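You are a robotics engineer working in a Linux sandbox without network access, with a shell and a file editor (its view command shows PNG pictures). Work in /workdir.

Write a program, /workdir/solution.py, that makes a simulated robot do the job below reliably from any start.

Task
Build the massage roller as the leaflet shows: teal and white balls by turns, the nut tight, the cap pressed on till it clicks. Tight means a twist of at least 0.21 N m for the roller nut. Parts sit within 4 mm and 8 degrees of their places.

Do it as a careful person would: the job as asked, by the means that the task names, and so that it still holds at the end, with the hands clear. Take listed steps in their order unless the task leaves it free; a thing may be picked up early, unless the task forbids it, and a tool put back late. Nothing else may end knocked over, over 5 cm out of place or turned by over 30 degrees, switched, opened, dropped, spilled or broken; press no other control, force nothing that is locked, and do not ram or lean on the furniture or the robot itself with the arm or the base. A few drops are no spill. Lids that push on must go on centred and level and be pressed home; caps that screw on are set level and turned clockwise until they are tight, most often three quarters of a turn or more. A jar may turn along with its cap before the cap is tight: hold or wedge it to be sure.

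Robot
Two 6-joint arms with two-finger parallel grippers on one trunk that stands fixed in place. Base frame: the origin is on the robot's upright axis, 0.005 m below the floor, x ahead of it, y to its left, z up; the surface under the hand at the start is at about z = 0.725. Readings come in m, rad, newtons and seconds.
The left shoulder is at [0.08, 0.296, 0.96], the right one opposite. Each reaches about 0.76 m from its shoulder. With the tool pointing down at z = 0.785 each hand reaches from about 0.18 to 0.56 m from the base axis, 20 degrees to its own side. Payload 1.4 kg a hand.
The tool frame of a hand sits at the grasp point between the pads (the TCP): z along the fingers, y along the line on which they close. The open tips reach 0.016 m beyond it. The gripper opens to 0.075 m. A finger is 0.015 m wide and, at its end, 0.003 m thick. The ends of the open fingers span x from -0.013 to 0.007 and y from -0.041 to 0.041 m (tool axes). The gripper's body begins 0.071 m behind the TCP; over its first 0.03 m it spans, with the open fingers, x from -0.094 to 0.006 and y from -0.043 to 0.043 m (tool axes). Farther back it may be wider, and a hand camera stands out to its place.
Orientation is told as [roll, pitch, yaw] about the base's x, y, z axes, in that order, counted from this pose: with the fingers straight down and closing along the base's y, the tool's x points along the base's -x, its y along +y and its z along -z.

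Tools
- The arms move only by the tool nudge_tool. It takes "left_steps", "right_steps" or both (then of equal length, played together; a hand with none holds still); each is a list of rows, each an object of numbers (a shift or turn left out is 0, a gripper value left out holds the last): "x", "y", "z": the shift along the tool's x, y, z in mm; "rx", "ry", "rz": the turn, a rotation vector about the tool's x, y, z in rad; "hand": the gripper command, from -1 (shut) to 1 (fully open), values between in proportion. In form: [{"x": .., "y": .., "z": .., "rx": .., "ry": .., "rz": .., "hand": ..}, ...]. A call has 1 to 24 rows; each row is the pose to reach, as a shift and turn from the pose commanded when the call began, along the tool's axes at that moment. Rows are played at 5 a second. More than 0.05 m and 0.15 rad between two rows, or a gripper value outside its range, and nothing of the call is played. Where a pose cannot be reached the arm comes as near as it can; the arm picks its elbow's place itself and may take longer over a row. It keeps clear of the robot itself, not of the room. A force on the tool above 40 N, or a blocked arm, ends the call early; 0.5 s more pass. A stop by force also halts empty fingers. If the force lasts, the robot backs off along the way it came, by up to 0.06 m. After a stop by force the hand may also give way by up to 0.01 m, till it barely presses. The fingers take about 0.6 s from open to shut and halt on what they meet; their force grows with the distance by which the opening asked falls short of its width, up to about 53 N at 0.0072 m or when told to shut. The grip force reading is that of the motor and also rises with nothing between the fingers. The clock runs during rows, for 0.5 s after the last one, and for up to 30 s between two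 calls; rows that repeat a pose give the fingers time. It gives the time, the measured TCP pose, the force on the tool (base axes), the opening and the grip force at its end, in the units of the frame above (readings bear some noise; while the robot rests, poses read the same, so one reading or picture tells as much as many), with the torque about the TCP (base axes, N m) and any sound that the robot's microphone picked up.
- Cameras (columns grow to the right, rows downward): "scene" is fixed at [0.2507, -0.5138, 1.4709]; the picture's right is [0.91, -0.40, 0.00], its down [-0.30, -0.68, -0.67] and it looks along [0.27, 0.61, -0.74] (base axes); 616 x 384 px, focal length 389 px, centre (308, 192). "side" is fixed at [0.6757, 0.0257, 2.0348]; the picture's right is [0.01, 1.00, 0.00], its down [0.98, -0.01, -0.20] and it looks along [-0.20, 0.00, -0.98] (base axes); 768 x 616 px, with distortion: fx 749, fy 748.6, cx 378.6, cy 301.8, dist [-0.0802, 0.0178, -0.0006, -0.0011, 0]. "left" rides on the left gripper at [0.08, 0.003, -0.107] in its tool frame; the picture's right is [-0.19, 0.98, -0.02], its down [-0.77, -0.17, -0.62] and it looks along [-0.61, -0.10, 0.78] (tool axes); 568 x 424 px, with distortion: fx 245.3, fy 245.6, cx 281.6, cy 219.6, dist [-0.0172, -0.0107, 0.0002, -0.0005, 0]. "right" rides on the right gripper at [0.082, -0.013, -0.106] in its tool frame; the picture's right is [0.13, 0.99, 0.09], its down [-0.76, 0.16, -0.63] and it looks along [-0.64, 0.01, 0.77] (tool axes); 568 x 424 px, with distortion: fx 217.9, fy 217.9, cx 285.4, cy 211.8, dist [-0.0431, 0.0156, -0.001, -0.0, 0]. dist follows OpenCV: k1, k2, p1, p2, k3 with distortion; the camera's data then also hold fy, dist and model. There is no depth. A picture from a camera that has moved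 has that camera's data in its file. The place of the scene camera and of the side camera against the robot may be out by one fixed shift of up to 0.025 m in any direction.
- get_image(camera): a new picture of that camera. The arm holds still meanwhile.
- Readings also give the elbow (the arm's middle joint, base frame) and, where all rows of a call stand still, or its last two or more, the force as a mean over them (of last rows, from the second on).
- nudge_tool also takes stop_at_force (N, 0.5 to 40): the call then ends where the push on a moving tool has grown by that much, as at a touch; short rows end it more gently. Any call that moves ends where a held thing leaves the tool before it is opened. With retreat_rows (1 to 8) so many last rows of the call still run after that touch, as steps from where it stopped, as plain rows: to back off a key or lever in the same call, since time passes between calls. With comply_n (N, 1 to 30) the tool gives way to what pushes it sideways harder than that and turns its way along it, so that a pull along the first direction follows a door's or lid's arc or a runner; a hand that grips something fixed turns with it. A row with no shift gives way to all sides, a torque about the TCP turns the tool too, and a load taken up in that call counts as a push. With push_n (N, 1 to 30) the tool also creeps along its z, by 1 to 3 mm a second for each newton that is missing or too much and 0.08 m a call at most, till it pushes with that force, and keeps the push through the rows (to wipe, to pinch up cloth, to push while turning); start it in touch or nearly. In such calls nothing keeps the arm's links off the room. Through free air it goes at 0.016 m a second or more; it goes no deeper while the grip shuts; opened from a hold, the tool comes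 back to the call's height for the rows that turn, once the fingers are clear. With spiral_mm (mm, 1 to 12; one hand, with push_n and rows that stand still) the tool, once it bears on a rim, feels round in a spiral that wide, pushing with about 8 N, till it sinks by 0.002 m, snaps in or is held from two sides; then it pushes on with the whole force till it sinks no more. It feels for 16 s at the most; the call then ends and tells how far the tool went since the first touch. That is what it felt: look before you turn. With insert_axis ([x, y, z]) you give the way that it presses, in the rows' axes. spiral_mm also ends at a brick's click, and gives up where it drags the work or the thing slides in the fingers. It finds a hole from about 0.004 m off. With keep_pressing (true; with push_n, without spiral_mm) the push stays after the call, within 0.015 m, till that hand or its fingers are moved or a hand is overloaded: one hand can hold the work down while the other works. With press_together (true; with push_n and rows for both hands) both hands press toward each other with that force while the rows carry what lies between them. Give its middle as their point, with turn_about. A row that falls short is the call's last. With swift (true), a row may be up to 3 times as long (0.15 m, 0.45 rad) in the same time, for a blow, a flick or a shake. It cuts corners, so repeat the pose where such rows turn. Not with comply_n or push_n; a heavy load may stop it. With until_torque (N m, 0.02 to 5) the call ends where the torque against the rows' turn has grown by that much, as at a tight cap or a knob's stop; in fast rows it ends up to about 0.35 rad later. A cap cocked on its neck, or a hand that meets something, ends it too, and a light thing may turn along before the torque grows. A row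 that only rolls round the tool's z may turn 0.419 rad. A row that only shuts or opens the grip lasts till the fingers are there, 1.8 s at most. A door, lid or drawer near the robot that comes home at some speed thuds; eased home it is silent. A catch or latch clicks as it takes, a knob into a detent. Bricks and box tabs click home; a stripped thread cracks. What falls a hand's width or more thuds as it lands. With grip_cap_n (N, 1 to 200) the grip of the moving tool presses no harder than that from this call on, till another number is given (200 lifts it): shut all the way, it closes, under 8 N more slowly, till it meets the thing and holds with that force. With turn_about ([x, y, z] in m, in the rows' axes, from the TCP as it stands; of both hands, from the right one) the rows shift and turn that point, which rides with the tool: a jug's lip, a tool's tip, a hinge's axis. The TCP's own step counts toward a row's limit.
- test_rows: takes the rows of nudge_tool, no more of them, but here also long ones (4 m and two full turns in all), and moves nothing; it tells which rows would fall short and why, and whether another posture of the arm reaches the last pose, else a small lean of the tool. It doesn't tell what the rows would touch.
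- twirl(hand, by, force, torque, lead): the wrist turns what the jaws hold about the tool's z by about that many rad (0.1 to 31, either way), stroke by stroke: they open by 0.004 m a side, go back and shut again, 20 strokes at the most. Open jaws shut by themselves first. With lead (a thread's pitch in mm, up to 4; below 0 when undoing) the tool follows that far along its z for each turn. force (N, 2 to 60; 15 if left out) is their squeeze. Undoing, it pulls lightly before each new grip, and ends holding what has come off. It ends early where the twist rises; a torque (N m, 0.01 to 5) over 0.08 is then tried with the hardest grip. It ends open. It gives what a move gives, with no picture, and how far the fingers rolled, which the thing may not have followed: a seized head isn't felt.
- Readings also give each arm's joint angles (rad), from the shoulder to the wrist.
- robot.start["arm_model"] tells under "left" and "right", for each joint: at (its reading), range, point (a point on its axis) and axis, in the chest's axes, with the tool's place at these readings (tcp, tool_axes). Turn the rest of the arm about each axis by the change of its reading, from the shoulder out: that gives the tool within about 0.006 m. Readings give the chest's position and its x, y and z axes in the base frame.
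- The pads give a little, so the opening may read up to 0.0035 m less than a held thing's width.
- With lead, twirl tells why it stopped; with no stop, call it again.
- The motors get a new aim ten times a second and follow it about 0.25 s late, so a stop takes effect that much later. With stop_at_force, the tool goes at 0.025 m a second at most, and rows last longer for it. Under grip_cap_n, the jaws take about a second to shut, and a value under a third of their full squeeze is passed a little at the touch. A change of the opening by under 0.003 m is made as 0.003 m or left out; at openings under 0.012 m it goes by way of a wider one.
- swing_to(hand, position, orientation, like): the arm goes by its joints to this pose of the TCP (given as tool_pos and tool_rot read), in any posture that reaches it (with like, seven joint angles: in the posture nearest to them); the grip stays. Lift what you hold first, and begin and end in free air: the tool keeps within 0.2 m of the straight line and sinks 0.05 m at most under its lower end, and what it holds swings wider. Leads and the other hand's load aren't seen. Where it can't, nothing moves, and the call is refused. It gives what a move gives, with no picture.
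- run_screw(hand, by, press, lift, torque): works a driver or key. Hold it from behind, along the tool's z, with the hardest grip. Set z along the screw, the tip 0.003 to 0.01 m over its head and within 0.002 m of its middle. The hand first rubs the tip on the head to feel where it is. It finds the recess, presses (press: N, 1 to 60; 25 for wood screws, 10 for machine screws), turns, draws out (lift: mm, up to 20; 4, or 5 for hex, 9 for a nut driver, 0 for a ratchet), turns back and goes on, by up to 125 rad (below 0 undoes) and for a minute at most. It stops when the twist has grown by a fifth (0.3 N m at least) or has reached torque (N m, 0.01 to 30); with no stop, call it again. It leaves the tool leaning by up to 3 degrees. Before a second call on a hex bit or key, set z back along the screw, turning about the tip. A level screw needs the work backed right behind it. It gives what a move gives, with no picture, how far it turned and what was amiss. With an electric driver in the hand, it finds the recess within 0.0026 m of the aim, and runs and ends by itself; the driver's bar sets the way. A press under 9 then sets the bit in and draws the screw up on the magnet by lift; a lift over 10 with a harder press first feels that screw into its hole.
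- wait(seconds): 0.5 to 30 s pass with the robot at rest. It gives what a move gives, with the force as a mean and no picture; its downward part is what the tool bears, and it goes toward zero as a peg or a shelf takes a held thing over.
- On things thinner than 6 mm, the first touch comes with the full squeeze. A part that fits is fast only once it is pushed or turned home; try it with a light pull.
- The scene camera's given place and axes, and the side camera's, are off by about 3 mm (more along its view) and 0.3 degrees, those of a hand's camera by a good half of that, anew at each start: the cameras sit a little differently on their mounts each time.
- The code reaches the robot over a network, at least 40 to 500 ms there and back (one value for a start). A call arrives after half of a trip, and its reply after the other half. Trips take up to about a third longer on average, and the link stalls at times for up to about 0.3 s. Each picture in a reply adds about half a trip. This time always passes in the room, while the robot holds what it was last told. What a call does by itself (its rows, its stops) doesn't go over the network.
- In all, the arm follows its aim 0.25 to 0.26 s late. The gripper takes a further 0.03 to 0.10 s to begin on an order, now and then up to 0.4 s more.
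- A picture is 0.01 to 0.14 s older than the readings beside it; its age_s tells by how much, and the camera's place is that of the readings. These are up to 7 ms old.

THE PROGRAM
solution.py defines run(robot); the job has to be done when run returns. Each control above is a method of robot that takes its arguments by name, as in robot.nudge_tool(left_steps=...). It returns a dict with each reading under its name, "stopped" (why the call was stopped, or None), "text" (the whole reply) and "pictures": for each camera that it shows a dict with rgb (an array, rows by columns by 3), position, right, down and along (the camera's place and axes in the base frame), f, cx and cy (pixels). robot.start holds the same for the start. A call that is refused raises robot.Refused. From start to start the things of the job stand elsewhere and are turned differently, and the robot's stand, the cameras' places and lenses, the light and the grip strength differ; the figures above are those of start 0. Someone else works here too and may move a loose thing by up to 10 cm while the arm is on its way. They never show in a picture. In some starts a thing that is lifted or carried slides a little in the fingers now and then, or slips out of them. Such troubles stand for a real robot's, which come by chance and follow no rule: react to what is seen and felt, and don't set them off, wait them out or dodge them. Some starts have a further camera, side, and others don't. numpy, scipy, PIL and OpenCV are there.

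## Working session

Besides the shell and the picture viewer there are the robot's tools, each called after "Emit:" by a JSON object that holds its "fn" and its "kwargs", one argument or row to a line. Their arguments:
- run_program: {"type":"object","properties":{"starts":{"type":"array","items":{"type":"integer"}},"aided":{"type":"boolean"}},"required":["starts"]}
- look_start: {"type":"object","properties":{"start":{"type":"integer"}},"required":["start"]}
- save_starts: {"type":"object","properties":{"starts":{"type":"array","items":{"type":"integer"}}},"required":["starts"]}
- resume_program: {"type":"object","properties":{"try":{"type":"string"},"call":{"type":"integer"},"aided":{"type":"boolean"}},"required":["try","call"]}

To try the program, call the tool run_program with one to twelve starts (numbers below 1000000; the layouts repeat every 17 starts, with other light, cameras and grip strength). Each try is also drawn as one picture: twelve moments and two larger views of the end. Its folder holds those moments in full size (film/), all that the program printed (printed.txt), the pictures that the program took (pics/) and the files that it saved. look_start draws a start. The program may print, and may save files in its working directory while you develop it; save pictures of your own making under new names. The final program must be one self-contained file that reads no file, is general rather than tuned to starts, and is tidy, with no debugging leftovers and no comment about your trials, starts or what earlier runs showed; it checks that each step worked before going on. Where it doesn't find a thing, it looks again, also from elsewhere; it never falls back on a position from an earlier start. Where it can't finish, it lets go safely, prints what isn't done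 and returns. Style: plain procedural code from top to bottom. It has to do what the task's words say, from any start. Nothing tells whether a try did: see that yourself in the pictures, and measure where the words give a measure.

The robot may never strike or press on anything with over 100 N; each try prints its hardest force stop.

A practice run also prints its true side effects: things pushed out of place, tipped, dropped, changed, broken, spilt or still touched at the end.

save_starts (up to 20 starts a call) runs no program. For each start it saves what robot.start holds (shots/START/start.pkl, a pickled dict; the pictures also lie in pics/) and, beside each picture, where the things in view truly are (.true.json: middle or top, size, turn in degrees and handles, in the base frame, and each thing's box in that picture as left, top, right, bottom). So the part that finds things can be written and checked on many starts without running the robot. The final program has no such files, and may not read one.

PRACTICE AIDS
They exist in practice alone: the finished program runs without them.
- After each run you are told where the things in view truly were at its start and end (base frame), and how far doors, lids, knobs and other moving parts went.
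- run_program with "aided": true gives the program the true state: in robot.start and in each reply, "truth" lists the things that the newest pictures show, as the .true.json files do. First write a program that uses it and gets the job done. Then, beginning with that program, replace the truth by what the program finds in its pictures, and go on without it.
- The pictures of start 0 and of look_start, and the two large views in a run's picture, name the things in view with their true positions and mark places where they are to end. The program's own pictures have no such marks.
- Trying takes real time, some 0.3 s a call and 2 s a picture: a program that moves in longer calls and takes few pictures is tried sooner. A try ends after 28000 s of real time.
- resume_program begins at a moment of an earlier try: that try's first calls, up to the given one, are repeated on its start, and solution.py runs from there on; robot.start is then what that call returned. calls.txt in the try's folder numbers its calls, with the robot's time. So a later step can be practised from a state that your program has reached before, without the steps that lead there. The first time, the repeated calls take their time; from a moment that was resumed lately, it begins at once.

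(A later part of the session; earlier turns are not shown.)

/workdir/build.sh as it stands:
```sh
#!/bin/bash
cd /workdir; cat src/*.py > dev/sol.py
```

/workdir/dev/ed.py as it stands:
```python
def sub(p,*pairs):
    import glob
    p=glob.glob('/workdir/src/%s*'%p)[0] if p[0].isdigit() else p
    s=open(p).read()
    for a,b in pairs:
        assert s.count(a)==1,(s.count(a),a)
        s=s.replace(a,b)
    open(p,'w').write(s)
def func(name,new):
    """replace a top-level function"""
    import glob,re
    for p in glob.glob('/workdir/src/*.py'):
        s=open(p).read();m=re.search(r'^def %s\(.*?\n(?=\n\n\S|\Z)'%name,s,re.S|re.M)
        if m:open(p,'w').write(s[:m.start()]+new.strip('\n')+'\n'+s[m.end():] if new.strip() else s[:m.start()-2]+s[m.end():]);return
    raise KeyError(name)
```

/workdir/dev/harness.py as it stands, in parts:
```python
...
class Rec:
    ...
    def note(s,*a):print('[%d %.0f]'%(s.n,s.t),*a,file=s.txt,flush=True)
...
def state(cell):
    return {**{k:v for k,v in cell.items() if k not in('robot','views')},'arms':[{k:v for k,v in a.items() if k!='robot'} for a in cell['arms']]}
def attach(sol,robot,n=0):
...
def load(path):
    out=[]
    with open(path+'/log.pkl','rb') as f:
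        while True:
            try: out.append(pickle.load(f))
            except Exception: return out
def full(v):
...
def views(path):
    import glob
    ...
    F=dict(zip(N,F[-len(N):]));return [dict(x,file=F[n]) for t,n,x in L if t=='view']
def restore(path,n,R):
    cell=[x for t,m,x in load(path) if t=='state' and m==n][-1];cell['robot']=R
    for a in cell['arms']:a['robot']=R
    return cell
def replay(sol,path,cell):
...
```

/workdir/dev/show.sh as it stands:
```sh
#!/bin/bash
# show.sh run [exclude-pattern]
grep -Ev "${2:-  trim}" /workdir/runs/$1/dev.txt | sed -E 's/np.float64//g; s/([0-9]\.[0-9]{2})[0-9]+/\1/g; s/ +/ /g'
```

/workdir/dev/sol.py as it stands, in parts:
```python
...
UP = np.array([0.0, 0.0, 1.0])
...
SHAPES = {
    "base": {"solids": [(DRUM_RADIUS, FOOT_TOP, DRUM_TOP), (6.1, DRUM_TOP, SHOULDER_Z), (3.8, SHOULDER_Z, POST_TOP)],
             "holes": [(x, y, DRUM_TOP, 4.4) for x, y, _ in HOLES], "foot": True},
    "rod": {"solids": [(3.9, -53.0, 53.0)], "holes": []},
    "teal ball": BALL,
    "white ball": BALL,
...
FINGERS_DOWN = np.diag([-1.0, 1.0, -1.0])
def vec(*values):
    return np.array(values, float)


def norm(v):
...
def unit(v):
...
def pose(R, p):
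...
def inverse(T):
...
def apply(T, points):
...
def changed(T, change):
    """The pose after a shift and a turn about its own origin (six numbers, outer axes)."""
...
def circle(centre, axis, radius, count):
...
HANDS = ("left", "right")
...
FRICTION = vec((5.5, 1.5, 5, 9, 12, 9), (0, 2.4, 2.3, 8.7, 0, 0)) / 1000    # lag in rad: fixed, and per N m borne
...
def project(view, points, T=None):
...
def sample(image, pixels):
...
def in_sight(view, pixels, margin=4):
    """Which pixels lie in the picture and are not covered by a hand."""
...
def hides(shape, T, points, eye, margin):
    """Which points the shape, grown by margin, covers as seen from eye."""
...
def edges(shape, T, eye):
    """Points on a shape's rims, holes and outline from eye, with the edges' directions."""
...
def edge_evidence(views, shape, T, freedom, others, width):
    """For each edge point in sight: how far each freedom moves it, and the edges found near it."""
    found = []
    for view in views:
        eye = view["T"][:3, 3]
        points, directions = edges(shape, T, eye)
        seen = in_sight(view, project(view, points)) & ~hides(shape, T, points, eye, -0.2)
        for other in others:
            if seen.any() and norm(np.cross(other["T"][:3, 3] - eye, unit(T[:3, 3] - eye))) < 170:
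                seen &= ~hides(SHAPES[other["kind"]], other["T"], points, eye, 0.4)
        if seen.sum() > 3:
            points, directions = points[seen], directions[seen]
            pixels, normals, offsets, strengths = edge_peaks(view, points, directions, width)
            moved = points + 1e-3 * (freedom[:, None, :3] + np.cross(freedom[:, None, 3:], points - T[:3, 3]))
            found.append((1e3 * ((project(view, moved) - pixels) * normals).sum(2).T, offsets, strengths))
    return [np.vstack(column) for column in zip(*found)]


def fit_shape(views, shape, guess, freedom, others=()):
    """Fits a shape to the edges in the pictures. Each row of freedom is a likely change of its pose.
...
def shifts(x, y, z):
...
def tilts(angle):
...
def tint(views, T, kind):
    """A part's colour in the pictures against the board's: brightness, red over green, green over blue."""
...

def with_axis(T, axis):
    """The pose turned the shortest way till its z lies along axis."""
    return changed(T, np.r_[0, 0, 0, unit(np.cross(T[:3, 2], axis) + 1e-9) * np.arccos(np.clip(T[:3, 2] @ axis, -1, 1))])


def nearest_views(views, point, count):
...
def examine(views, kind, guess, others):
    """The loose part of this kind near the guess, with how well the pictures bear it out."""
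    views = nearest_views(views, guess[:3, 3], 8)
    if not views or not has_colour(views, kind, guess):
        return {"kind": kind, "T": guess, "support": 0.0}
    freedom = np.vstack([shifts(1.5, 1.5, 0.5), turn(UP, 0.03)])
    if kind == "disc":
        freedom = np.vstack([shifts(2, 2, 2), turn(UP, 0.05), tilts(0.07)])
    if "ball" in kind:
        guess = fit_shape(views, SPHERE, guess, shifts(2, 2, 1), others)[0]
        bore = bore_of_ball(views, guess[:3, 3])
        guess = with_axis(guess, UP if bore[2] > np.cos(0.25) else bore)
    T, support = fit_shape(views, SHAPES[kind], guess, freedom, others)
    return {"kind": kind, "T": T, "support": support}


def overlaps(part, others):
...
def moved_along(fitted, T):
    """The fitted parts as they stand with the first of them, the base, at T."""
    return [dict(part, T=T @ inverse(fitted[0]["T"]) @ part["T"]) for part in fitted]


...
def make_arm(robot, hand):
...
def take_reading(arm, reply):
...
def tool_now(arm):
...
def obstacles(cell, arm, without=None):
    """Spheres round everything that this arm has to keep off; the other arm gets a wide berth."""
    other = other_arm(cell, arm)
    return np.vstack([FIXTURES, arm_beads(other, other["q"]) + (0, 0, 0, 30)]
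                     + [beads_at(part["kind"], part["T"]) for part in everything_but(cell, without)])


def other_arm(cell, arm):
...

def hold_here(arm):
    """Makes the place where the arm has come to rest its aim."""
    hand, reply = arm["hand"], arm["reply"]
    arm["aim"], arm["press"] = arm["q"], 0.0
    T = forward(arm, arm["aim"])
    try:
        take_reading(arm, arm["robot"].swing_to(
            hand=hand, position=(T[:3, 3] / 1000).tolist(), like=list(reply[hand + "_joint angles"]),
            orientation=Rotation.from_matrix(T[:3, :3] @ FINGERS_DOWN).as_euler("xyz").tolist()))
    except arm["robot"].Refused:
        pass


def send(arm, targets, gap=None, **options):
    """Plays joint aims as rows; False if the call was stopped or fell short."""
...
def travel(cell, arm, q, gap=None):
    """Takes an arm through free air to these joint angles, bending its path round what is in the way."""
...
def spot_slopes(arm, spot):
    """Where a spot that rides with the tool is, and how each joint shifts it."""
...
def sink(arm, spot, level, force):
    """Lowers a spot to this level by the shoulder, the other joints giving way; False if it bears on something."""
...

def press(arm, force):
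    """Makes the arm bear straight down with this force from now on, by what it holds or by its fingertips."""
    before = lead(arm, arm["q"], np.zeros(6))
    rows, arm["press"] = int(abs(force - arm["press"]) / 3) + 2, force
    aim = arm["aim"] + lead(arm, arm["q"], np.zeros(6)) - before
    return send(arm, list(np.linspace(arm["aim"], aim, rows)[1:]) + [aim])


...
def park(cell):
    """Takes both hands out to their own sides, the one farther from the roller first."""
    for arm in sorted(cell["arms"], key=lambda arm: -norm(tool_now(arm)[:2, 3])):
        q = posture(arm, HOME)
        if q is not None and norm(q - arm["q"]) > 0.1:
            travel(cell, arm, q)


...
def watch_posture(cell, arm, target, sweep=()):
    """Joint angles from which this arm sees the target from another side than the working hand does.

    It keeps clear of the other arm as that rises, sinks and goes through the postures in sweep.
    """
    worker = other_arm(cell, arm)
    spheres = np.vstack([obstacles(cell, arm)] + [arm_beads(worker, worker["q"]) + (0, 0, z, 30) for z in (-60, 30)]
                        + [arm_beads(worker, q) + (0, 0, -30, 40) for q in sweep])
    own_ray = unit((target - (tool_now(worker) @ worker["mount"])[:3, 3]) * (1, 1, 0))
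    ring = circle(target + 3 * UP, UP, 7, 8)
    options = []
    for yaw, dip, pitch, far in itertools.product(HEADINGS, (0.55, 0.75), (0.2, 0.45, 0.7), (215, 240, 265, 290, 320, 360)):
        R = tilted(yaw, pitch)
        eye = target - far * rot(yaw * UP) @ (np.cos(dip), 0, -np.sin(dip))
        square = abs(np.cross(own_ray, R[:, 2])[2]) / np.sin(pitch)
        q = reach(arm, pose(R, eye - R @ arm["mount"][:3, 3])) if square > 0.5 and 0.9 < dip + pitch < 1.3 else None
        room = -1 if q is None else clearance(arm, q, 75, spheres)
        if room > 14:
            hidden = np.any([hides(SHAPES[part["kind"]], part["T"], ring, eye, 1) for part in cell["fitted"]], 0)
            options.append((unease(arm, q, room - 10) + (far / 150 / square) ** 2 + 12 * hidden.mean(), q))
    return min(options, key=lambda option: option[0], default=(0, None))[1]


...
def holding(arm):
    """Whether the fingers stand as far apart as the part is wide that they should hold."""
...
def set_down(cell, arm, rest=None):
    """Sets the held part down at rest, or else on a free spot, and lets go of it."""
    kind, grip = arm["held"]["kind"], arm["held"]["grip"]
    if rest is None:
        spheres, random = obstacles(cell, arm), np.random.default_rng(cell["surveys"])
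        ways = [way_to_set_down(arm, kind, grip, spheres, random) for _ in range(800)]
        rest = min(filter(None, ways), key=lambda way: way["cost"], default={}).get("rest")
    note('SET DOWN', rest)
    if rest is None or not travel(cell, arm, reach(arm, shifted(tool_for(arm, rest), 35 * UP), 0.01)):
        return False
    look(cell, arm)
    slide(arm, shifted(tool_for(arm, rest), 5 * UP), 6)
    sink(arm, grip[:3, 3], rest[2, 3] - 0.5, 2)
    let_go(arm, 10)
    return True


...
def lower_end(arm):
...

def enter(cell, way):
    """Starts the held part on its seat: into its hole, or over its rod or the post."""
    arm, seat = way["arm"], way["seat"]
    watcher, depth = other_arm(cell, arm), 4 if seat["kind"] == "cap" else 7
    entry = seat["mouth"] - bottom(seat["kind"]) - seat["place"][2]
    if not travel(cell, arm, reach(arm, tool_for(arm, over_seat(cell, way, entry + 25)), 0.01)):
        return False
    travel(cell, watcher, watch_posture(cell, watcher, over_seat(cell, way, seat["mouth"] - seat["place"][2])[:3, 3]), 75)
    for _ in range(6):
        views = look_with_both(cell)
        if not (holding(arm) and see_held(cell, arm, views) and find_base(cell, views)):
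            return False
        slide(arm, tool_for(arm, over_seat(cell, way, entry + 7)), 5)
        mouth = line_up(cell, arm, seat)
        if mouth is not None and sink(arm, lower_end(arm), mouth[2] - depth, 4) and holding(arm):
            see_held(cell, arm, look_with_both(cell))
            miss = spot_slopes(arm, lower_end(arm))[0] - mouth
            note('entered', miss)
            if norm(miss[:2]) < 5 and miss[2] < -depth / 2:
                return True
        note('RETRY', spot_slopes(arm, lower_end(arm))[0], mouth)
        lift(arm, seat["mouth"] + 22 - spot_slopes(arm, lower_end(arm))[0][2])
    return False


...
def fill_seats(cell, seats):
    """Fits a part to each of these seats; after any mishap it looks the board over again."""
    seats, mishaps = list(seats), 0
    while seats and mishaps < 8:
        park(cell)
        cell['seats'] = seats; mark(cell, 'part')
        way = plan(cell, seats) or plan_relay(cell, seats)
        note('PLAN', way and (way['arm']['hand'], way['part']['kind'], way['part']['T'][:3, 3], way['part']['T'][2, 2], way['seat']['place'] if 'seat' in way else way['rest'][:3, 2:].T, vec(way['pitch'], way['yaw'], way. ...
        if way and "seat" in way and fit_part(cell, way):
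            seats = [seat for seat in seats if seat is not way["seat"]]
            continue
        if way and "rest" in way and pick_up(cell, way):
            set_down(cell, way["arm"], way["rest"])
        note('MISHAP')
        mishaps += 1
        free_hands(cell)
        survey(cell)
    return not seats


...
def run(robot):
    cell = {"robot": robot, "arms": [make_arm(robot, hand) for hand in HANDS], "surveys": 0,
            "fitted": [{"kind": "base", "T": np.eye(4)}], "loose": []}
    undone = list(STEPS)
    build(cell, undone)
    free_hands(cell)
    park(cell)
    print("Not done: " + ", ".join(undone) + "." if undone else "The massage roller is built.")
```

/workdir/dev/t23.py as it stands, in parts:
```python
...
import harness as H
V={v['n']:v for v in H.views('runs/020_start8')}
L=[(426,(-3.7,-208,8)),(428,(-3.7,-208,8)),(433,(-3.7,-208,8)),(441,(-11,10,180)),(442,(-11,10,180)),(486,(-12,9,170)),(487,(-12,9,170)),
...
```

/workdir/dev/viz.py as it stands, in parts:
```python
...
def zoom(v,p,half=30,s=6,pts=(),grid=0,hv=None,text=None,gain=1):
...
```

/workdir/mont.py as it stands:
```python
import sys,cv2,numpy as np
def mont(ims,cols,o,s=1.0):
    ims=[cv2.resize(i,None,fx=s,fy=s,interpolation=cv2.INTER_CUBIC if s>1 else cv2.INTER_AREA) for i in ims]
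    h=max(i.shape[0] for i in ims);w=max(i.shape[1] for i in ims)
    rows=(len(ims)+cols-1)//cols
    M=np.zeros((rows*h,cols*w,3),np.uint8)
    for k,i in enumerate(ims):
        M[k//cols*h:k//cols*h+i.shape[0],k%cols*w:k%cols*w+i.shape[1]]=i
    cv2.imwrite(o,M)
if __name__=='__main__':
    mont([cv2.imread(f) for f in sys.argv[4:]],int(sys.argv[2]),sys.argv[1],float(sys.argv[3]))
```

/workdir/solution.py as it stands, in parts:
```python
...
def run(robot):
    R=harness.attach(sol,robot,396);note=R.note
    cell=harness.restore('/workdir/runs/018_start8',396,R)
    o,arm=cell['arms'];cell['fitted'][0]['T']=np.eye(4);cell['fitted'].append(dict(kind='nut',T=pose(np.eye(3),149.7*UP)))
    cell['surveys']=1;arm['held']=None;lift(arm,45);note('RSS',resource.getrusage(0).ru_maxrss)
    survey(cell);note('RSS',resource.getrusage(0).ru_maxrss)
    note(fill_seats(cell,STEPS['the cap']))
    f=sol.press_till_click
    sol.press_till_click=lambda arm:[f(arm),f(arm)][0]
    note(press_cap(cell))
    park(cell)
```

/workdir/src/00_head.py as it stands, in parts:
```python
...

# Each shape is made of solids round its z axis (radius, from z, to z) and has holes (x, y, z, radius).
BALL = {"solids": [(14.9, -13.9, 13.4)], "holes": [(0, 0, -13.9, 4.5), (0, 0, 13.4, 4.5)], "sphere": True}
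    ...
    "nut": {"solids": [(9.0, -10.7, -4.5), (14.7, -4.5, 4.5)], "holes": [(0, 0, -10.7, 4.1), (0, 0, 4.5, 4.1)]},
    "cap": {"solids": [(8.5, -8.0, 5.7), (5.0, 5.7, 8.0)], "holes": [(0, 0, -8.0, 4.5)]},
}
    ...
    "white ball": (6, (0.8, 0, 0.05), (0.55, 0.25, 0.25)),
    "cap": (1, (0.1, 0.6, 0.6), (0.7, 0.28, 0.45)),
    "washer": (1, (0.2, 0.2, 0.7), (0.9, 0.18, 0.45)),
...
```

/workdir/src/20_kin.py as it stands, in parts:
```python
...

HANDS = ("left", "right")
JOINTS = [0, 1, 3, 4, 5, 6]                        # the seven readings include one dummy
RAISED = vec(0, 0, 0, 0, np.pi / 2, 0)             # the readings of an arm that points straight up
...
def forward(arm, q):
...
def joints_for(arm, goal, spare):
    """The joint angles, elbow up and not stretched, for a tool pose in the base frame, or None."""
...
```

View /workdir/v/a.png

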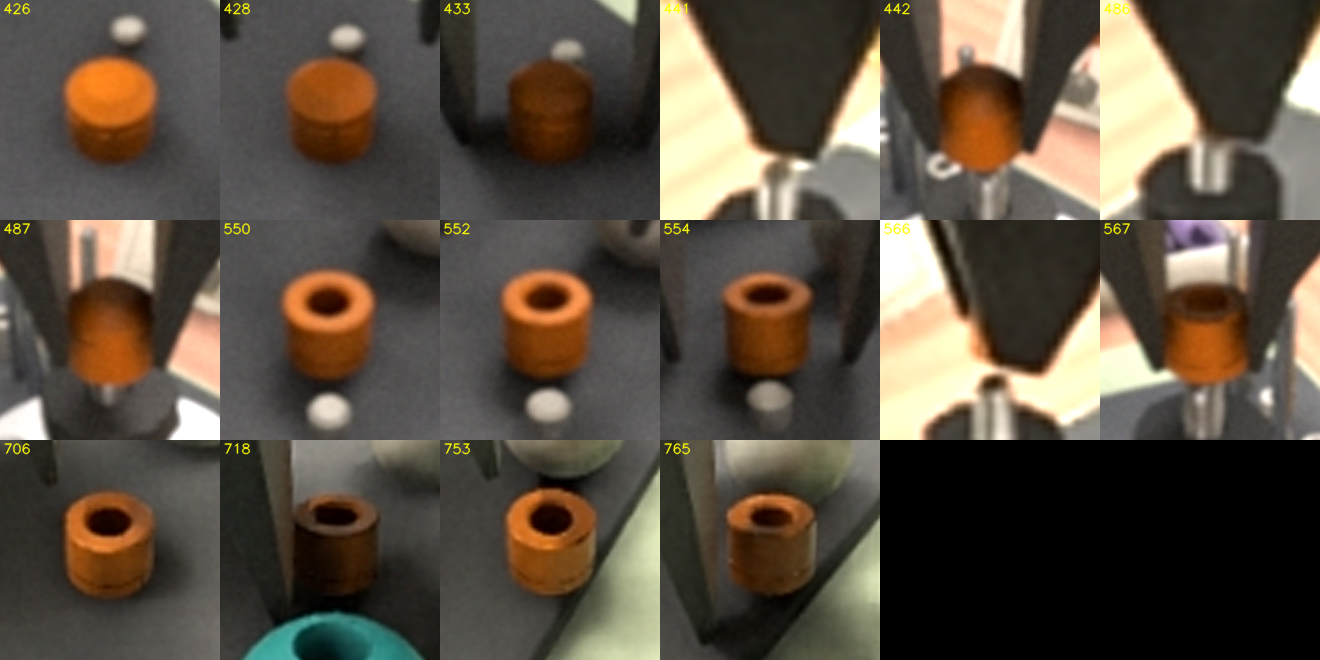

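```bash
cd /workdir; cat > dev/t24.py <<'E'
from viz import *
import harness as H
cell=H.restore('runs/018_start8',396,None);arm=cell['arms'][0];A=forward(arm,arm['aim']);k=0
for t,n,x in H.load('runs/020_start8'):
    if t=='call' and 'left_steps' in x[1]:
        r=x[1]['left_steps'][-1];A=A@changed(np.eye(4),vec(*[r[c] for c in('x','y','z','rx','ry','rz')]))
        take_reading(arm,x[2]);q=joints_for(arm,A,0);k+=1
        ex=[l for l in x[2]['text'].split('\n') if 'allow' in l]
        if n<708:print(n,len(x[1]['left_steps']),((q-arm['q'])*1e3).round(),arm['q'],x[2]['left_force'],ex[0][:0] if ex else '')
E
python3 dev/t24.py
```

```text
398 18 [ 10.  -0.  13.  -9. -32.  -1.] [-0.32  0.02  2.02  1.15  1.59 -0.82] [-0.3, -1.5, 2.3] 
400 12 [ 17.   8. -46. -11. -39.  17.] [ 0.02  0.39  1.62  1.13  1.54 -0.61] [-8.0, 1.1, -1.7] 
402 14 [ 16.   9. -63.  18. -10.  20.] [0.22 0.62 1.22 1.25 1.59 0.24] [-10.2, 3.8, -2.5] 
404 14 [ 18. -36. -23.  -9. -31.  22.] [0.33 0.44 1.61 1.17 1.52 1.1 ] [6.9, 0.2, -0.3] 
406 18 [ 12.   7. -64.  18.  -7.  -8.] [0.8  0.51 1.5  1.23 1.5  0.42] [-5.5, 6.1, -1.9] 
408 16 [ 10. -32.  -3. -18. -20.  11.] [0.04 0.04 2.17 0.9  1.61 0.32] [4.7, -1.9, 0.7] 
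410 18 [ 14.   4. -23. -41. -48.  24.] [-0.26  0.16  2.11  0.59  1.14 -1.  ] [-4.7, -3.3, -0.9] 
412 12 [  1. -23. -24.  -3. -29.  19.] [-0.31  0.02  2.02  1.14  1.59 -0.81] [-0.2, -0.5, -3.2] 
437 18 [ 10. -36. -27. -37. -21.  25.] [ 0.37 -0.12  1.76  0.94  1.17 -0.55] [-0.7, 0.4, -4.6] 
493 17 [ 11.  -3.  14.  -4. -27.   4.] [-0.32  0.02  2.01  1.14  1.58 -0.82] [0.3, -1.3, 2.2] 
495 14 [ 20.   6. -50.  -9. -33.   1.] [ 0.16  0.27  1.71  1.12  1.46 -0.97] [-7.1, 1.5, -2.0] 
497 16 [ 14.  16. -76.   8.  -4.  19.] [0.32 0.63 1.23 1.09 1.6  0.18] [-8.8, 3.2, -1.5] 
499 14 [ 13. -37. -22.   6. -25.  14.] [0.44 0.43 1.59 1.17 1.53 1.14] [7.2, -1.9, -0.3] 
501 16 [ 14. -31. -33.  12. -15.  -8.] [0.65 0.38 1.66 1.21 1.5  0.39] [4.5, -2.7, -0.8] 
503 14 [  8. -29.  -3. -16. -25.  -0.] [-0.01  0.04  2.15  1.02  1.56  0.15] [4.9, -1.9, 1.5] 
505 18 [  9.   2. -31. -27. -46.  10.] [-0.15  0.27  1.92  0.76  1.28 -0.97] [-5.3, -3.0, -0.6] 
507 12 [  8. -22.   6.  -3. -27.  26.] [-0.31  0.01  2.01  1.14  1.58 -0.82] [5.1, 0.0, 1.4] 
522 12 [ 17.   7. -48.   5. -31.  16.] [ 0.2   0.32  1.66  1.19  1.54 -0.64] [-5.2, 2.6, -1.1] 
524 16 [ 15.  17. -75.  24. -11.  17.] [0.27 0.62 1.23 1.22 1.6  0.41] [-9.2, 4.0, -2.3] 
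526 12 [ 16. -35. -22.  -7. -20.  21.] [0.41 0.33 1.72 1.11 1.57 1.06] [6.7, -2.6, 1.2] 
528 14 [ 10.  11. -68.  18. -10. -11.] [0.69 0.53 1.43 1.24 1.49 0.61] [-5.1, 6.5, -2.0] 
530 16 [ 23. -22.   6. -28. -21.  20.] [-0.11 -0.16  2.34  0.91  1.55 -0.23] [4.5, -1.6, 0.6] 
532 16 [ 10.   5. -29. -31. -50.  19.] [-0.21  0.14  2.07  0.68  1.16 -1.06] [-5.4, -3.1, -0.5] 
534 12 [  6. -23. -25.   2. -27.  25.] [-0.31  0.01  2.01  1.13  1.57 -0.82] [0.3, -1.8, -3.5] 
558 18 [ 13. -29. -37. -36. -18.  23.] [ 0.5  -0.21  1.83  0.87  1.33 -0.3 ] [0.2, 1.4, -4.2] 
667 19 [  8.  -3.  10.  -6. -32.  -0.] [-0.31  0.02  2.01  1.14  1.58 -0.81] [0.2, -1.7, 1.8] 
676 14 [ 14.   4. -46.   6. -38.   0.] [ 0.1   0.44  1.46  1.2   1.46 -1.04] [-8.5, 0.7, -1.9] 
678 20 [ 16.   7. -57.  -5. -10.  25.] [0.24 0.49 1.41 1.07 1.64 0.44] [-7.5, 3.0, -1.5] 
680 12 [ 18. -33. -33.  17. -23.  22.] [0.39 0.42 1.6  1.13 1.63 1.16] [7.1, -0.3, 0.7] 
682 18 [ 18. -35. -22.   3.  -9.  -2.] [0.72 0.26 1.77 1.13 1.52 0.32] [5.7, -2.0, 0.5] 
684 14 [  8. -24.  -5. -18. -23.   4.] [-0.05  0.09  2.09  0.98  1.56 -0.28] [5.0, -1.7, 0.8] 
686 12 [  6.   3. -28. -32. -47.  10.] [-0.17  0.12  2.07  0.69  1.29 -0.83] [-6.1, -3.1, -1.2] 
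688 12 [  8. -25. -25.  -1. -29.  24.] [-0.31  0.02  2.01  1.13  1.57 -0.81] [-0.1, -1.0, -4.2] 
703 22 [ 10.   9. -65.   3.  -3.  11.] [ 0.82  0.62  1.78  0.51  1.33 -0.65] [-2.8, 3.3, 1.7] 
705 8 [  5.   6. -51.   1.   9.  -8.] [ 0.81  0.68  1.78  0.45  1.33 -0.65] [-1.9, 2.1, 1.3] 
707 5 [  3.   1. -47.  10.  18.  -1.] [ 0.81  0.68  1.83  0.41  1.36 -0.65] [0.3, -1.3, 1.8] 
```

```bash
cd /workdir; grep -h -E "REPLY|REFUSED" runs/0*/dev.txt | sed -E 's/^\[[0-9 ]*\] //; s/[0-9.]+/N/g' | sort | uniq -c | sort -rn | cut -c1-420 | head -20; grep -n REPLY runs/01[3-8]_start8/dev.txt | cut -c1-200
```

```text
     40 REPLY nudge_tool right joints allow a turn about the tool's z of: [N, -N]
     36 REPLY nudge_tool left joints allow a turn about the tool's z of: [N, -N]
     11 REPLY nudge_tool right hand out of reach, approached as far as the arm can: row N (row N: the arm would meet the other arm; short by N m and N rad)
     11 REFUSED swing_to it found no way there; nothing moved
      1 REPLY nudge_tool stopped in row N (right hand): the torque grew by the amount asked; the commanded pose is now the measured one
      1 REPLY nudge_tool heard: thud
      1 REPLY nudge_tool heard: snap
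runs/016_start8/dev.txt:28:[210 463] REPLY nudge_tool stopped in row 4 (right hand): the torque grew by the amount asked; the commanded pose is now the measured one
```

```bash
cd /workdir; python3 - <<'E'
import sys;sys.path.insert(0,'dev')
from ed import *
sub('33',('''            moved = points + 1e-3 * (freedom[:, None, :3] + np.cross(freedom[:, None, 3:], points - T[:3, 3]))
''','''            ray = unit(T[:3, 3] - eye)      # a shape's apparent size is too rough a guide to its distance
            sideways = freedom[:, None, :3] @ (np.eye(3) - np.outer(ray, ray) * (not shape.get("foot")))
            moved = points + 1e-3 * (sideways + np.cross(freedom[:, None, 3:], points - T[:3, 3]))
'''))
sub('35',('''    return [dict(part, T=T @ inverse(fitted[0]["T"]) @ part["T"]) for part in fitted]''','''    return [dict(part, T=T @ np.linalg.solve(fitted[0]["T"], part["T"])) for part in fitted]'''))
E
./build.sh; cat > dev/t25.py <<'E'
from viz import *
import harness as H,sol
from scipy.optimize import minimize
V={v['n']:v for v in H.views('runs/020_start8')}
def near(a,b,p,k):return nearest_views([H.full(V[n]) for n in V if a<=n<=b],vec(*p),k)
sets=[(near(397,433,(-3.7,-208,8),6),pose(np.eye(3),(-3.7,-208,8))),(near(522,554,(-95.3,-93,8),6),pose(FINGERS_DOWN,(-95.3,-93,8))),(near(676,706,(-129.8,0,8),6),pose(FINGERS_DOWN,(-129.8,0,8)))]
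ims=[]
sh=SHAPES['cap'] if len(sys.argv)<2 else eval(sys.argv[1])
for vs,T in sets:
    for R in(np.eye(3),FINGERS_DOWN):
        F,s=fit_shape(vs,sh,pose(R,T[:3,3]),shifts(1,1,.5));print(F[:3,3],round(s,2),end=' ')
    print()
    T,s=fit_shape(vs,sh,T,shifts(1,1,.5))
    for v in vs[:4]:
        e=v['T'][:3,3];P,_=edges(sh,T,e);P=P[~hides(sh,T,P,e,-.2)]
        ims.append(zoom(v,T[:3,3],14,11,pts=[[],P],gain=1.5))
mont(ims[:8],4,'v/a.png')
E
python3 dev/t25.py
```

```text
[  -3.86 -208.09    8.46] 0.51 [  -4.11 -207.94    6.51] 0.56 
[-95.35 -92.69  10.63] 0.58 [-95.64 -92.9    8.53] 0.7 
[-129.87    0.18   10.8 ] 0.63 [-129.85    0.37    8.53] 0.73 
```

View /workdir/v/a.png

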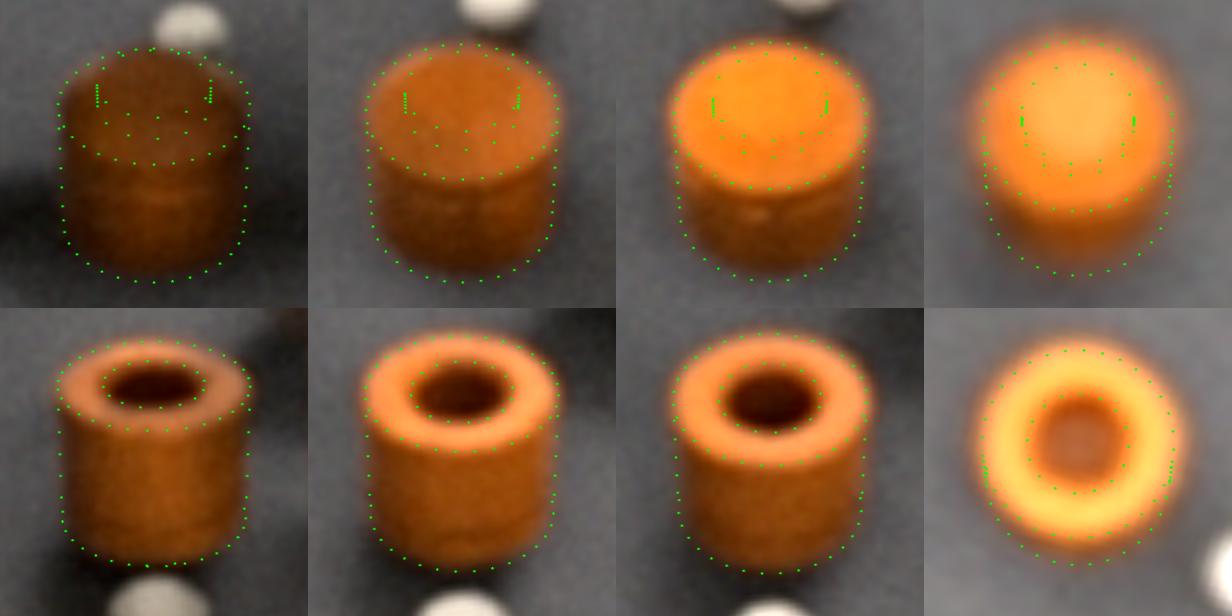

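```bash
cd /workdir; sed -i -E 's/other_arm\(cell, arm\)/arm["other"]/g' src/6*.py src/7*.py; python3 - <<'E'
import sys;sys.path.insert(0,'dev')
from ed import *
func('other_arm','')
sub('47',('other = other_arm(cell, arm)','other = arm["other"]'))
sub('00',('''{"solids": [(8.5, -8.0, 5.7), (5.0, 5.7, 8.0)], "holes": [(0, 0, -8.0, 4.5)]}''','''{"solids": [(8.3, -8.0, 6.1)], "holes": [(0, 0, -8.0, 4.2), (0, 0, 8.4, 5.0)]}'''),
('(1, (0.1, 0.6, 0.6), (0.7, 0.28, 0.45))','(1, (0, 0.68, 0.85), (0.9, 0.36, 0.7))'),
('and has holes (x, y, z, radius).','and has further rims (x, y, z, radius).'))
sub('35',('''def with_axis(''','''def hollowness(views, T, end):
    """How much darker the middle of a cap's end is than its rim; a middling value if no picture shows that end."""
    total, weights = 0.02, 0.1
    for view in views:
        inner, outer = (project(view, apply(T, circle(8 * end * UP, UP, radius, 12))) for radius in (2, 6))
        weight = max(end * T[:3, 2] @ unit(view["T"][:3, 3] - T[:3, 3]) - 0.3, 0) * in_sight(view, outer).all()
        total += weight * np.log((sample(view["grey"], outer).mean() + 10) / (sample(view["grey"], inner).mean() + 10))
        weights += weight
    return total / weights


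def with_axis('''),('''    T, support = fit_shape(views, SHAPES[kind], guess, freedom, others)
''','''    T, support = fit_shape(views, SHAPES[kind], guess, freedom, others)
    if kind == "cap" and hollowness(views, T, 1) > hollowness(views, T, -1):
        support = 0.0
'''))
sub('50',('''            hold_here(arm)
            return False''','''            take_reading(arm["other"], reply)
            hold_here(arm)
            hold_here(arm["other"])
            return False'''),('''def press(arm''','''def feel_round(arm, spot, smallest, largest):
    """Circles a spot that bears on a rim ever more widely, by the wrist, so that it can drop in."""
    angles = np.arange(1, 17) * np.pi / 4
    sways = np.linspace(smallest, largest, 16)[:, None] * np.c_[np.cos(angles), np.sin(angles)]
    turns = np.pad(sways @ np.linalg.pinv(spot_slopes(arm, spot)[1][:2, 3:5], 0.2).T, ((0, 0), (3, 1)))
    ways = np.sign(np.diff(turns, axis=0, prepend=0))
    return send(arm, list(arm["aim"] + turns + ways * FRICTION[0]) + [arm["aim"]] * 2)


def press(arm'''))
sub('60',('''        if q is not None and norm(q - arm["q"]) > 0.1:
            travel(cell, arm, q)
''','''        if q is not None and norm(q - arm["q"]) > 0.1 and travel(cell, arm, q):
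            hold_here(arm)
'''))
sub('65',('''        square = abs(np.cross(own_ray, R[:, 2])[2]) / np.sin(pitch)
''','''        square = abs(np.sin((yaw - np.arctan2(own_ray[1], own_ray[0])) * (2 if askew else 1)))
'''),('''    own_ray = unit((target - (tool_now(worker) @ worker["mount"])[:3, 3]) * (1, 1, 0))
''','''    own_ray = target - (tool_now(worker) @ worker["mount"])[:3, 3]
    askew = worker["held"] and worker["held"]["kind"] == "cap"      # square from the side, a finger hides it
'''))
sub('70',('''    watcher, depth = arm["other"], 4 if seat["kind"] == "cap" else 7
    entry = seat''','''    watcher, entry = arm["other"], seat'''),
('sink(arm, lower_end(arm), mouth[2] - depth, 4) and holding(arm)','sink_in(arm, mouth[2] - 6.5) and holding(arm)'),('miss[2] < -depth / 2','miss[2] < -4'),
('''def enter(cell''','''def sink_in(arm, level):
    """Lowers the held part's end to this level, feeling for the hole if it comes to bear on its rim."""
    for sway in ((1.2, 3), (3, 5)):
        if sink(arm, lower_end(arm), level, 2.3):
            return True
        note('FEEL', sway, spot_slopes(arm, lower_end(arm))[0])
        feel_round(arm, lower_end(arm), *sway)
    return sink(arm, lower_end(arm), level, 4)


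def enter(cell'''),
('''    cell = {"robot": robot, "arms": [make_arm(robot, hand) for hand in HANDS], "surveys": 0,
''','''    left, right = make_arm(robot, "left"), make_arm(robot, "right")
    left["other"], right["other"] = right, left
    cell = {"robot": robot, "arms": [left, right], "surveys": 0,
'''),("note('SET DOWN', rest)","note('SET DOWN', rest is not None and rest[:3, 2:].T.ravel())"),("way['rest'][:3, 2:].T,","way['rest'][:3, 2:].T.ravel(),"))
sub('20',('HANDS = ("left", "right")\n',''))
sub('dev/harness.py',("if k!='robot'} for a","if k not in('robot','other')} for a"),("    for a in cell['arms']:a['robot']=R\n","    for a,b in zip(cell['arms'],cell['arms'][::-1]):a['robot']=R;a['other']=b\n"))
E
sed -i 's/"holes"/"rims"/g' src/*.py; ./build.sh; cat >> dev/t25.py <<'E'
for vs,T in sets:print(hollowness(vs[3:],T,1),hollowness(vs[3:],T,-1),tint(vs,T,'cap'))
E
python3 dev/t25.py
```

```text
[  -3.82 -208.12    8.31] 0.57 [  -4.07 -207.98    6.72] 0.53 
[-95.38 -92.72  10.3 ] 0.61 [-95.63 -92.91   8.51] 0.68 
[-129.86    0.3    10.44] 0.66 [-129.85    0.41    8.5 ] 0.73 
-0.11445978464427352 0.19999999999999998 [-0.15  0.63  1.2 ]
0.19999999999999998 0.8094181091659894 [-0.38  0.67  1.16]
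0.19999999999999998 0.9250836751673905 [-0.54  0.61  1.18]
```

Emit:
{"fn": "resume_program", "kwargs": {
  "try": "018_start8",
  "call": 396
}}

```text
start 8: the program ran to its end; ended at 954 s after 143 calls; force stops 0; side effects: none; picture: runs/021_start8/film.png
truly, at the start (base frame, m): steel rod middle [0.561, 0.203, 0.782], turned -48.0 degrees; steel rod middle [0.559, 0.147, 0.782], turned -102.0 degrees; steel rod middle [0.549, 0.125, 0.782], turned -33.0 degrees; steel rod middle [0.56, 0.1, 0.782], turned 106.0 degrees; massage ball middle [0.429, -0.156, 0.742], turned 6.0 degrees; massage ball middle [0.388, -0.299, 0.734], turned -53.0 degrees; massage ball middle [0.423, 0.159, 0.742], turned -113.0 degrees; massage ball middle [0.415, -0.095, 0.742], turned 140.0 degrees; massage ball middle [0.342, 0.226, 0.742], turned -63.0 degrees; massage ball middle [0.319, -0.224, 0.742], turned 52.0 degrees; massage ball middle [0.423, 0.084, 0.742], turned -108.0 degrees; massage ball middle [0.31, -0.144, 0.742], turned 102.0 degrees; massage ball middle [0.369, 0.147, 0.742], turned -90.0 degrees; massage ball middle [0.424, 0.219, 0.742], turned -3.0 degrees; massage ball middle [0.327, 0.05, 0.742], turned 4.0 degrees; massage ball middle [0.32, -0.057, 0.742], turned 120.0 degrees
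truly, at the end (base frame, m): steel rod middle [0.562, 0.204, 0.782], turned -48.0 degrees; steel rod middle [0.56, 0.147, 0.782], turned -102.0 degrees; steel rod middle [0.55, 0.125, 0.782], turned -33.0 degrees; steel rod middle [0.561, 0.1, 0.782], turned 106.0 degrees; massage ball middle [0.43, -0.155, 0.742], turned 6.0 degrees; massage ball middle [0.388, -0.299, 0.734], turned -53.0 degrees; massage ball middle [0.424, 0.16, 0.742], turned -113.0 degrees; massage ball middle [0.416, -0.094, 0.742], turned 140.0 degrees; massage ball middle [0.343, 0.227, 0.742], turned -63.0 degrees; massage ball middle [0.32, -0.223, 0.742], turned 52.0 degrees; massage ball middle [0.427, 0.089, 0.746], turned -97.0 degrees; massage ball middle [0.31, -0.143, 0.742], turned 102.0 degrees; massage ball middle [0.37, 0.148, 0.742], turned -90.0 degrees; massage ball middle [0.426, 0.22, 0.742], turned -3.0 degrees; massage ball middle [0.328, 0.051, 0.742], turned 4.0 degrees; massage ball middle [0.321, -0.056, 0.742], turned 120.0 degrees
```

```bash
cd /workdir; dev/show.sh 021_start8 | cut -c1-130 | head -75
```

```text
[397 714] RSS 95764
[428 778] base 0.52 [-12.26 9.34] -421
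[428 778] SURVEY 12 17 [('te', -153, -141, 15, (1.0), (0.81)), ('te', -141, -221, 14, (1.0), (0.8)), ('te', -48, 165, 15, (1.0), (
[428 778] RSS 249648
[428 778] MARK part cpu 13
[428 778] PLAN ('right', 'cap', array([ -3.71, -207.97, 8.5 ]), (1.0), array([ 0. , 0. , 165.3]), array([ 0.45, -0.47, 1.57, 5. , 
[430 794] pick 50 0.53 [-0.04 -0.17 0. ] 128.0 True
[432 797] pick 28 0.55 [ 0.01 0.09 -0. ] 134.0 True
[435 801] pick 0 0.44 [-0.01 0.29 -0.02] 114.0 False
[436 803] gap 15.8 [ 2.05 -1.04 1.63]
[441 816] held 0.52 [ 0.28 0.36 1.21 8.31 -2.81 0.15] wide -0.02 [ 0. -0. 0. 42. -21. -0.] [252, 177]
[441 816] base 0.63 [-11.94 9.29] -416
[444 819] held 0.56 [-0.12 0.07 0.04 13.5 -7.66 -0.04] wide 0.03 [ -0. -0. 0. 42. -20. -0.] [239, 170]
[444 819] base 0.65 [-11.88 9.27] -415
[446 823] trimmed by [-0.39 0.81 0.69] over 4.85 mouth [-12.26 9.46 166.46]
[446 823] sink [-11.47 10. 172. ] -4.2 [ 2. -0. -2. 1. -11. -0.]
[447 825] sink [-11.73 9.02 165.88] -0.5 [ 0. 22. 1. -3. -2. 0.]
[448 826] sink [-11.84 8.99 165.59] 1.1 [-0. 32. -1. -1. -0. -0.]
[449 827] sink [-11.78 8.19 158.78] 0.4 [ 1. 28. 0. 1. -1. 1.]
[451 827] held 0.65 [-0.07 0.46 -0.38 8.17 -3.1 -0.27] wide 0.00 [ 0. 0. -0. 20. -8. -0.] [230, 169]
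[451 827] entered [-0.43 0.21 -7.98]
[451 827] MARK entered cpu 14
[451 827] sink [-12.68 9.67 158.48] 0.4 [ 1. 28. 0. 1. -1. 1.]
[455 832] base 0.61 [-11.75 9.32] -416
[455 832] SITS cap 0.66 [-0.75 0.38 0.41]
[455 832] True
[461 849] base 0.0 [-11.75 9.32] -416
[466 857] sink [-11.5 9.2 177.82] -4.0 [ 0. -0. 0. -18. -2. -1.]
[467 858] sink [-11.44 8.84 175.74] 0.9 [ 1. 29. 1. -1. 0. 0.]
[468 860] sink [-11.37 8.85 175.62] 2.7 [-0. 40. -1. 1. -1. -0.]
[468 860] ON CAP right 0.45 True [ 0.38 -0.47 2.32]
[469 861] press 5 [-11.6 8.68 174.47] [-2.3, -2.0, 8.9] 0.0
[470 862] press 7 [-11.42 8.26 173.98] [-6.1, -4.6, 9.1] 0.0
[471 863] press 9 [-11.72 8.23 173.59] [-4.2, -4.6, 12.0] 0.0
[472 864] press 11 [-11.41 8.06 172.97] [-4.5, -3.0, 14.1] 0.0
[473 865] press 13 [-11.14 8.24 172.14] [-5.7, -4.2, 14.6] 0.0
[474 866] press 15 [-11.45 8.55 171.24] [-0.2, -0.6, 18.2] 0.0
[475 868] press 17 [-11.96 7.88 170.52] [-4.6, -3.8, 19.0] 0.0
[476 869] press 19 [-12.01 7.46 170.02] [-4.8, -2.8, 21.2] 0.0
[477 870] press 21 [-13.64 6.48 168.08] [-4.4, -2.3, 23.3] 0.0
[478 871] press 23 [-14.28 6.17 166.07] [0.0, -0.1, 25.2] 0.0
[479 872] press 25 [-14.52 5.83 162.88] [-0.3, 0.6, 26.1] 0.0
[480 873] press 27 [-14.85 5.92 162.46] [1.6, 2.8, 28.8] 0.0
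[481 874] press 29 [-15.08 5.56 162.05] [-2.8, -0.7, 29.0] 0.0
[482 875] press 31 [-15.17 5.24 161.73] [1.9, 1.3, 31.7] 0.0
[483 876] press 33 [-15.33 5.25 161.31] [-4.4, -3.4, 31.3] 0.0
[484 877] press 35 [-15.48 5.13 161.05] [-4.1, -2.7, 36.0] 0.0
[486 882] press 5 [-10.27 9.23 173.38] [-1.1, -1.2, 9.2] 0.0
[487 883] press 7 [-11.02 9.72 172.75] [1.2, 1.4, 11.3] 0.0
[488 884] press 9 [-11.24 9.58 172.3 ] [-4.5, -2.4, 10.9] 0.0
[489 885] press 11 [-11.86 9.71 171.86] [0.1, 0.3, 14.1] 0.0
[490 886] press 13 [-11.55 8.88 171.51] [-0.4, 0.3, 15.9] 0.0
[491 887] press 15 [-12.24 8.18 170.87] [-2.6, -2.6, 18.4] 0.0
[492 888] press 17 [-12.56 7.96 170.37] [-2.1, -1.3, 19.5] 0.0
[493 889] press 19 [-13.15 7.29 169.57] [-2.0, -2.2, 21.0] 0.0
[494 890] press 21 [-14.57 6.95 168. ] [-0.9, -0.9, 23.9] 0.0
[495 892] press 23 [-14.64 6.01 164.11] [-0.9, -0.8, 23.8] 0.0
[496 893] press 25 [-14.96 5.97 162.73] [0.7, 1.5, 26.7] 0.0
[497 894] press 27 [-15.05 5.77 162.43] [1.9, 1.4, 29.0] 0.0
[498 895] press 29 [-15.53 5.7 161.83] [2.6, 2.1, 30.5] 0.0
[499 896] press 31 [-15.46 5.43 161.32] [-1.3, -0.8, 31.2] 0.0
[500 897] press 33 [-15.82 5.46 161.12] [0.3, 1.0, 31.9] 0.0
[501 898] press 35 [-16. 5.51 160.82] [0.3, -0.2, 36.8] 0.0
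[505 906] base 0.0 [-11.75 9.32] -416
[508 911] sink [-10.85 9.45 180.75] -4.0 [ 1. -0. 1. -17. -10. 1.]
[509 912] sink [-11.1 8.46 175.52] -0.1 [ 1. 23. -0. -1. -1. -0.]
[510 914] sink [-11.08 8.18 174.99] 1.6 [ 0. 33. -1. 1. -0. 0.]
[511 915] sink [-11.01 8.31 174.6 ] 3.0 [-0. 42. 1. -0. -1. -1.]
[511 915] ON CAP right 0.45 True [ 0.74 -1.01 1.3 ]
[512 916] press 5 [-11.45 7.88 173.17] [-7.6, -5.3, 7.5] 0.0
[513 917] press 7 [-11.67 7.96 172.86] [-4.6, -4.3, 10.1] 0.0
[514 918] press 9 [-11.35 7.27 172.76] [-2.5, -2.3, 13.4] 0.0
[515 919] press 11 [-12.1 7.78 172.33] [-5.2, -3.2, 13.6] 0.0
[516 920] press 13 [-12.11 7.37 172.03] [-1.0, -0.8, 17.7] 0.0
[517 922] press 15 [-11.95 6.77 171.59] [-5.4, -4.0, 18.4] 0.0
```

```bash
cd /workdir; dev/show.sh 021_start8 '  trim|  press|  sink' | cut -c1-130 | tail -12; cat > dev/t23.py <<'E'
from viz import *
import harness as H
ims=[]
for r,ns in(('019',(466,467)),('021',(454,455))):
    V={v['n']:v for v in H.views('runs/%s_start8'%r)}
    vs=[H.full(V[n]) for n in ns]
    for k,z in(('cap',165),('nut',149.7)):
        T,s=fit_shape(vs,SHAPES[k],pose(np.eye(3),(-12.2,9.3,z)),np.vstack([shifts(1,1,1),tilts(.08)]));print(r,k,T[:3,3],T[:3,2],s)
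    ims+=[zoom(v,(-12,9,162),22,6,text=v['n'],gain=1.2) for v in vs]
ims+=[zoom(H.full(V[n]),(-12,9,170),22,6,text=n,gain=1.2) for n in sorted(V) if n>455][:6]
mont(ims,5,'v/a.png')
E
python3 dev/t23.py; grep -c heard runs/021_start8/dev.txt; tail -5 runs/021_start8/calls.txt | cut -c1-200
```

```text
[451 827] held 0.65 [-0.07 0.46 -0.38 8.17 -3.1 -0.27] wide 0.00 [ 0. 0. -0. 20. -8. -0.] [230, 169]
[451 827] entered [-0.43 0.21 -7.98]
[451 827] MARK entered cpu 14
[455 832] base 0.61 [-11.75 9.32] -416
[455 832] SITS cap 0.66 [-0.75 0.38 0.41]
[455 832] True
[461 849] base 0.0 [-11.75 9.32] -416
[468 860] ON CAP right 0.45 True [ 0.38 -0.47 2.32]
[505 906] base 0.0 [-11.75 9.32] -416
[511 915] ON CAP right 0.45 True [ 0.74 -1.01 1.3 ]
[518 923] REPLY nudge_tool heard: snap
[537 948] True
019 cap [-12.46   9.39 164.9 ] [-0.01 -0.02  1.  ] 0.6507277089322328
019 nut [-12.53   9.7  148.82] [ 0.01 -0.02  1.  ] 0.5664506875059564
021 cap [-12.52   9.68 165.63] [-0.02 -0.03  1.  ] 0.6653906018988112
021 nut [-12.36   9.53 148.86] [ 0.   -0.02  1.  ] 0.5762182937396639
1
535 942.3 s nudge_tool
536 945.6 s nudge_tool
537 948.1 s nudge_tool
538 953.2 s nudge_tool
539 954.1 s swing_to
```

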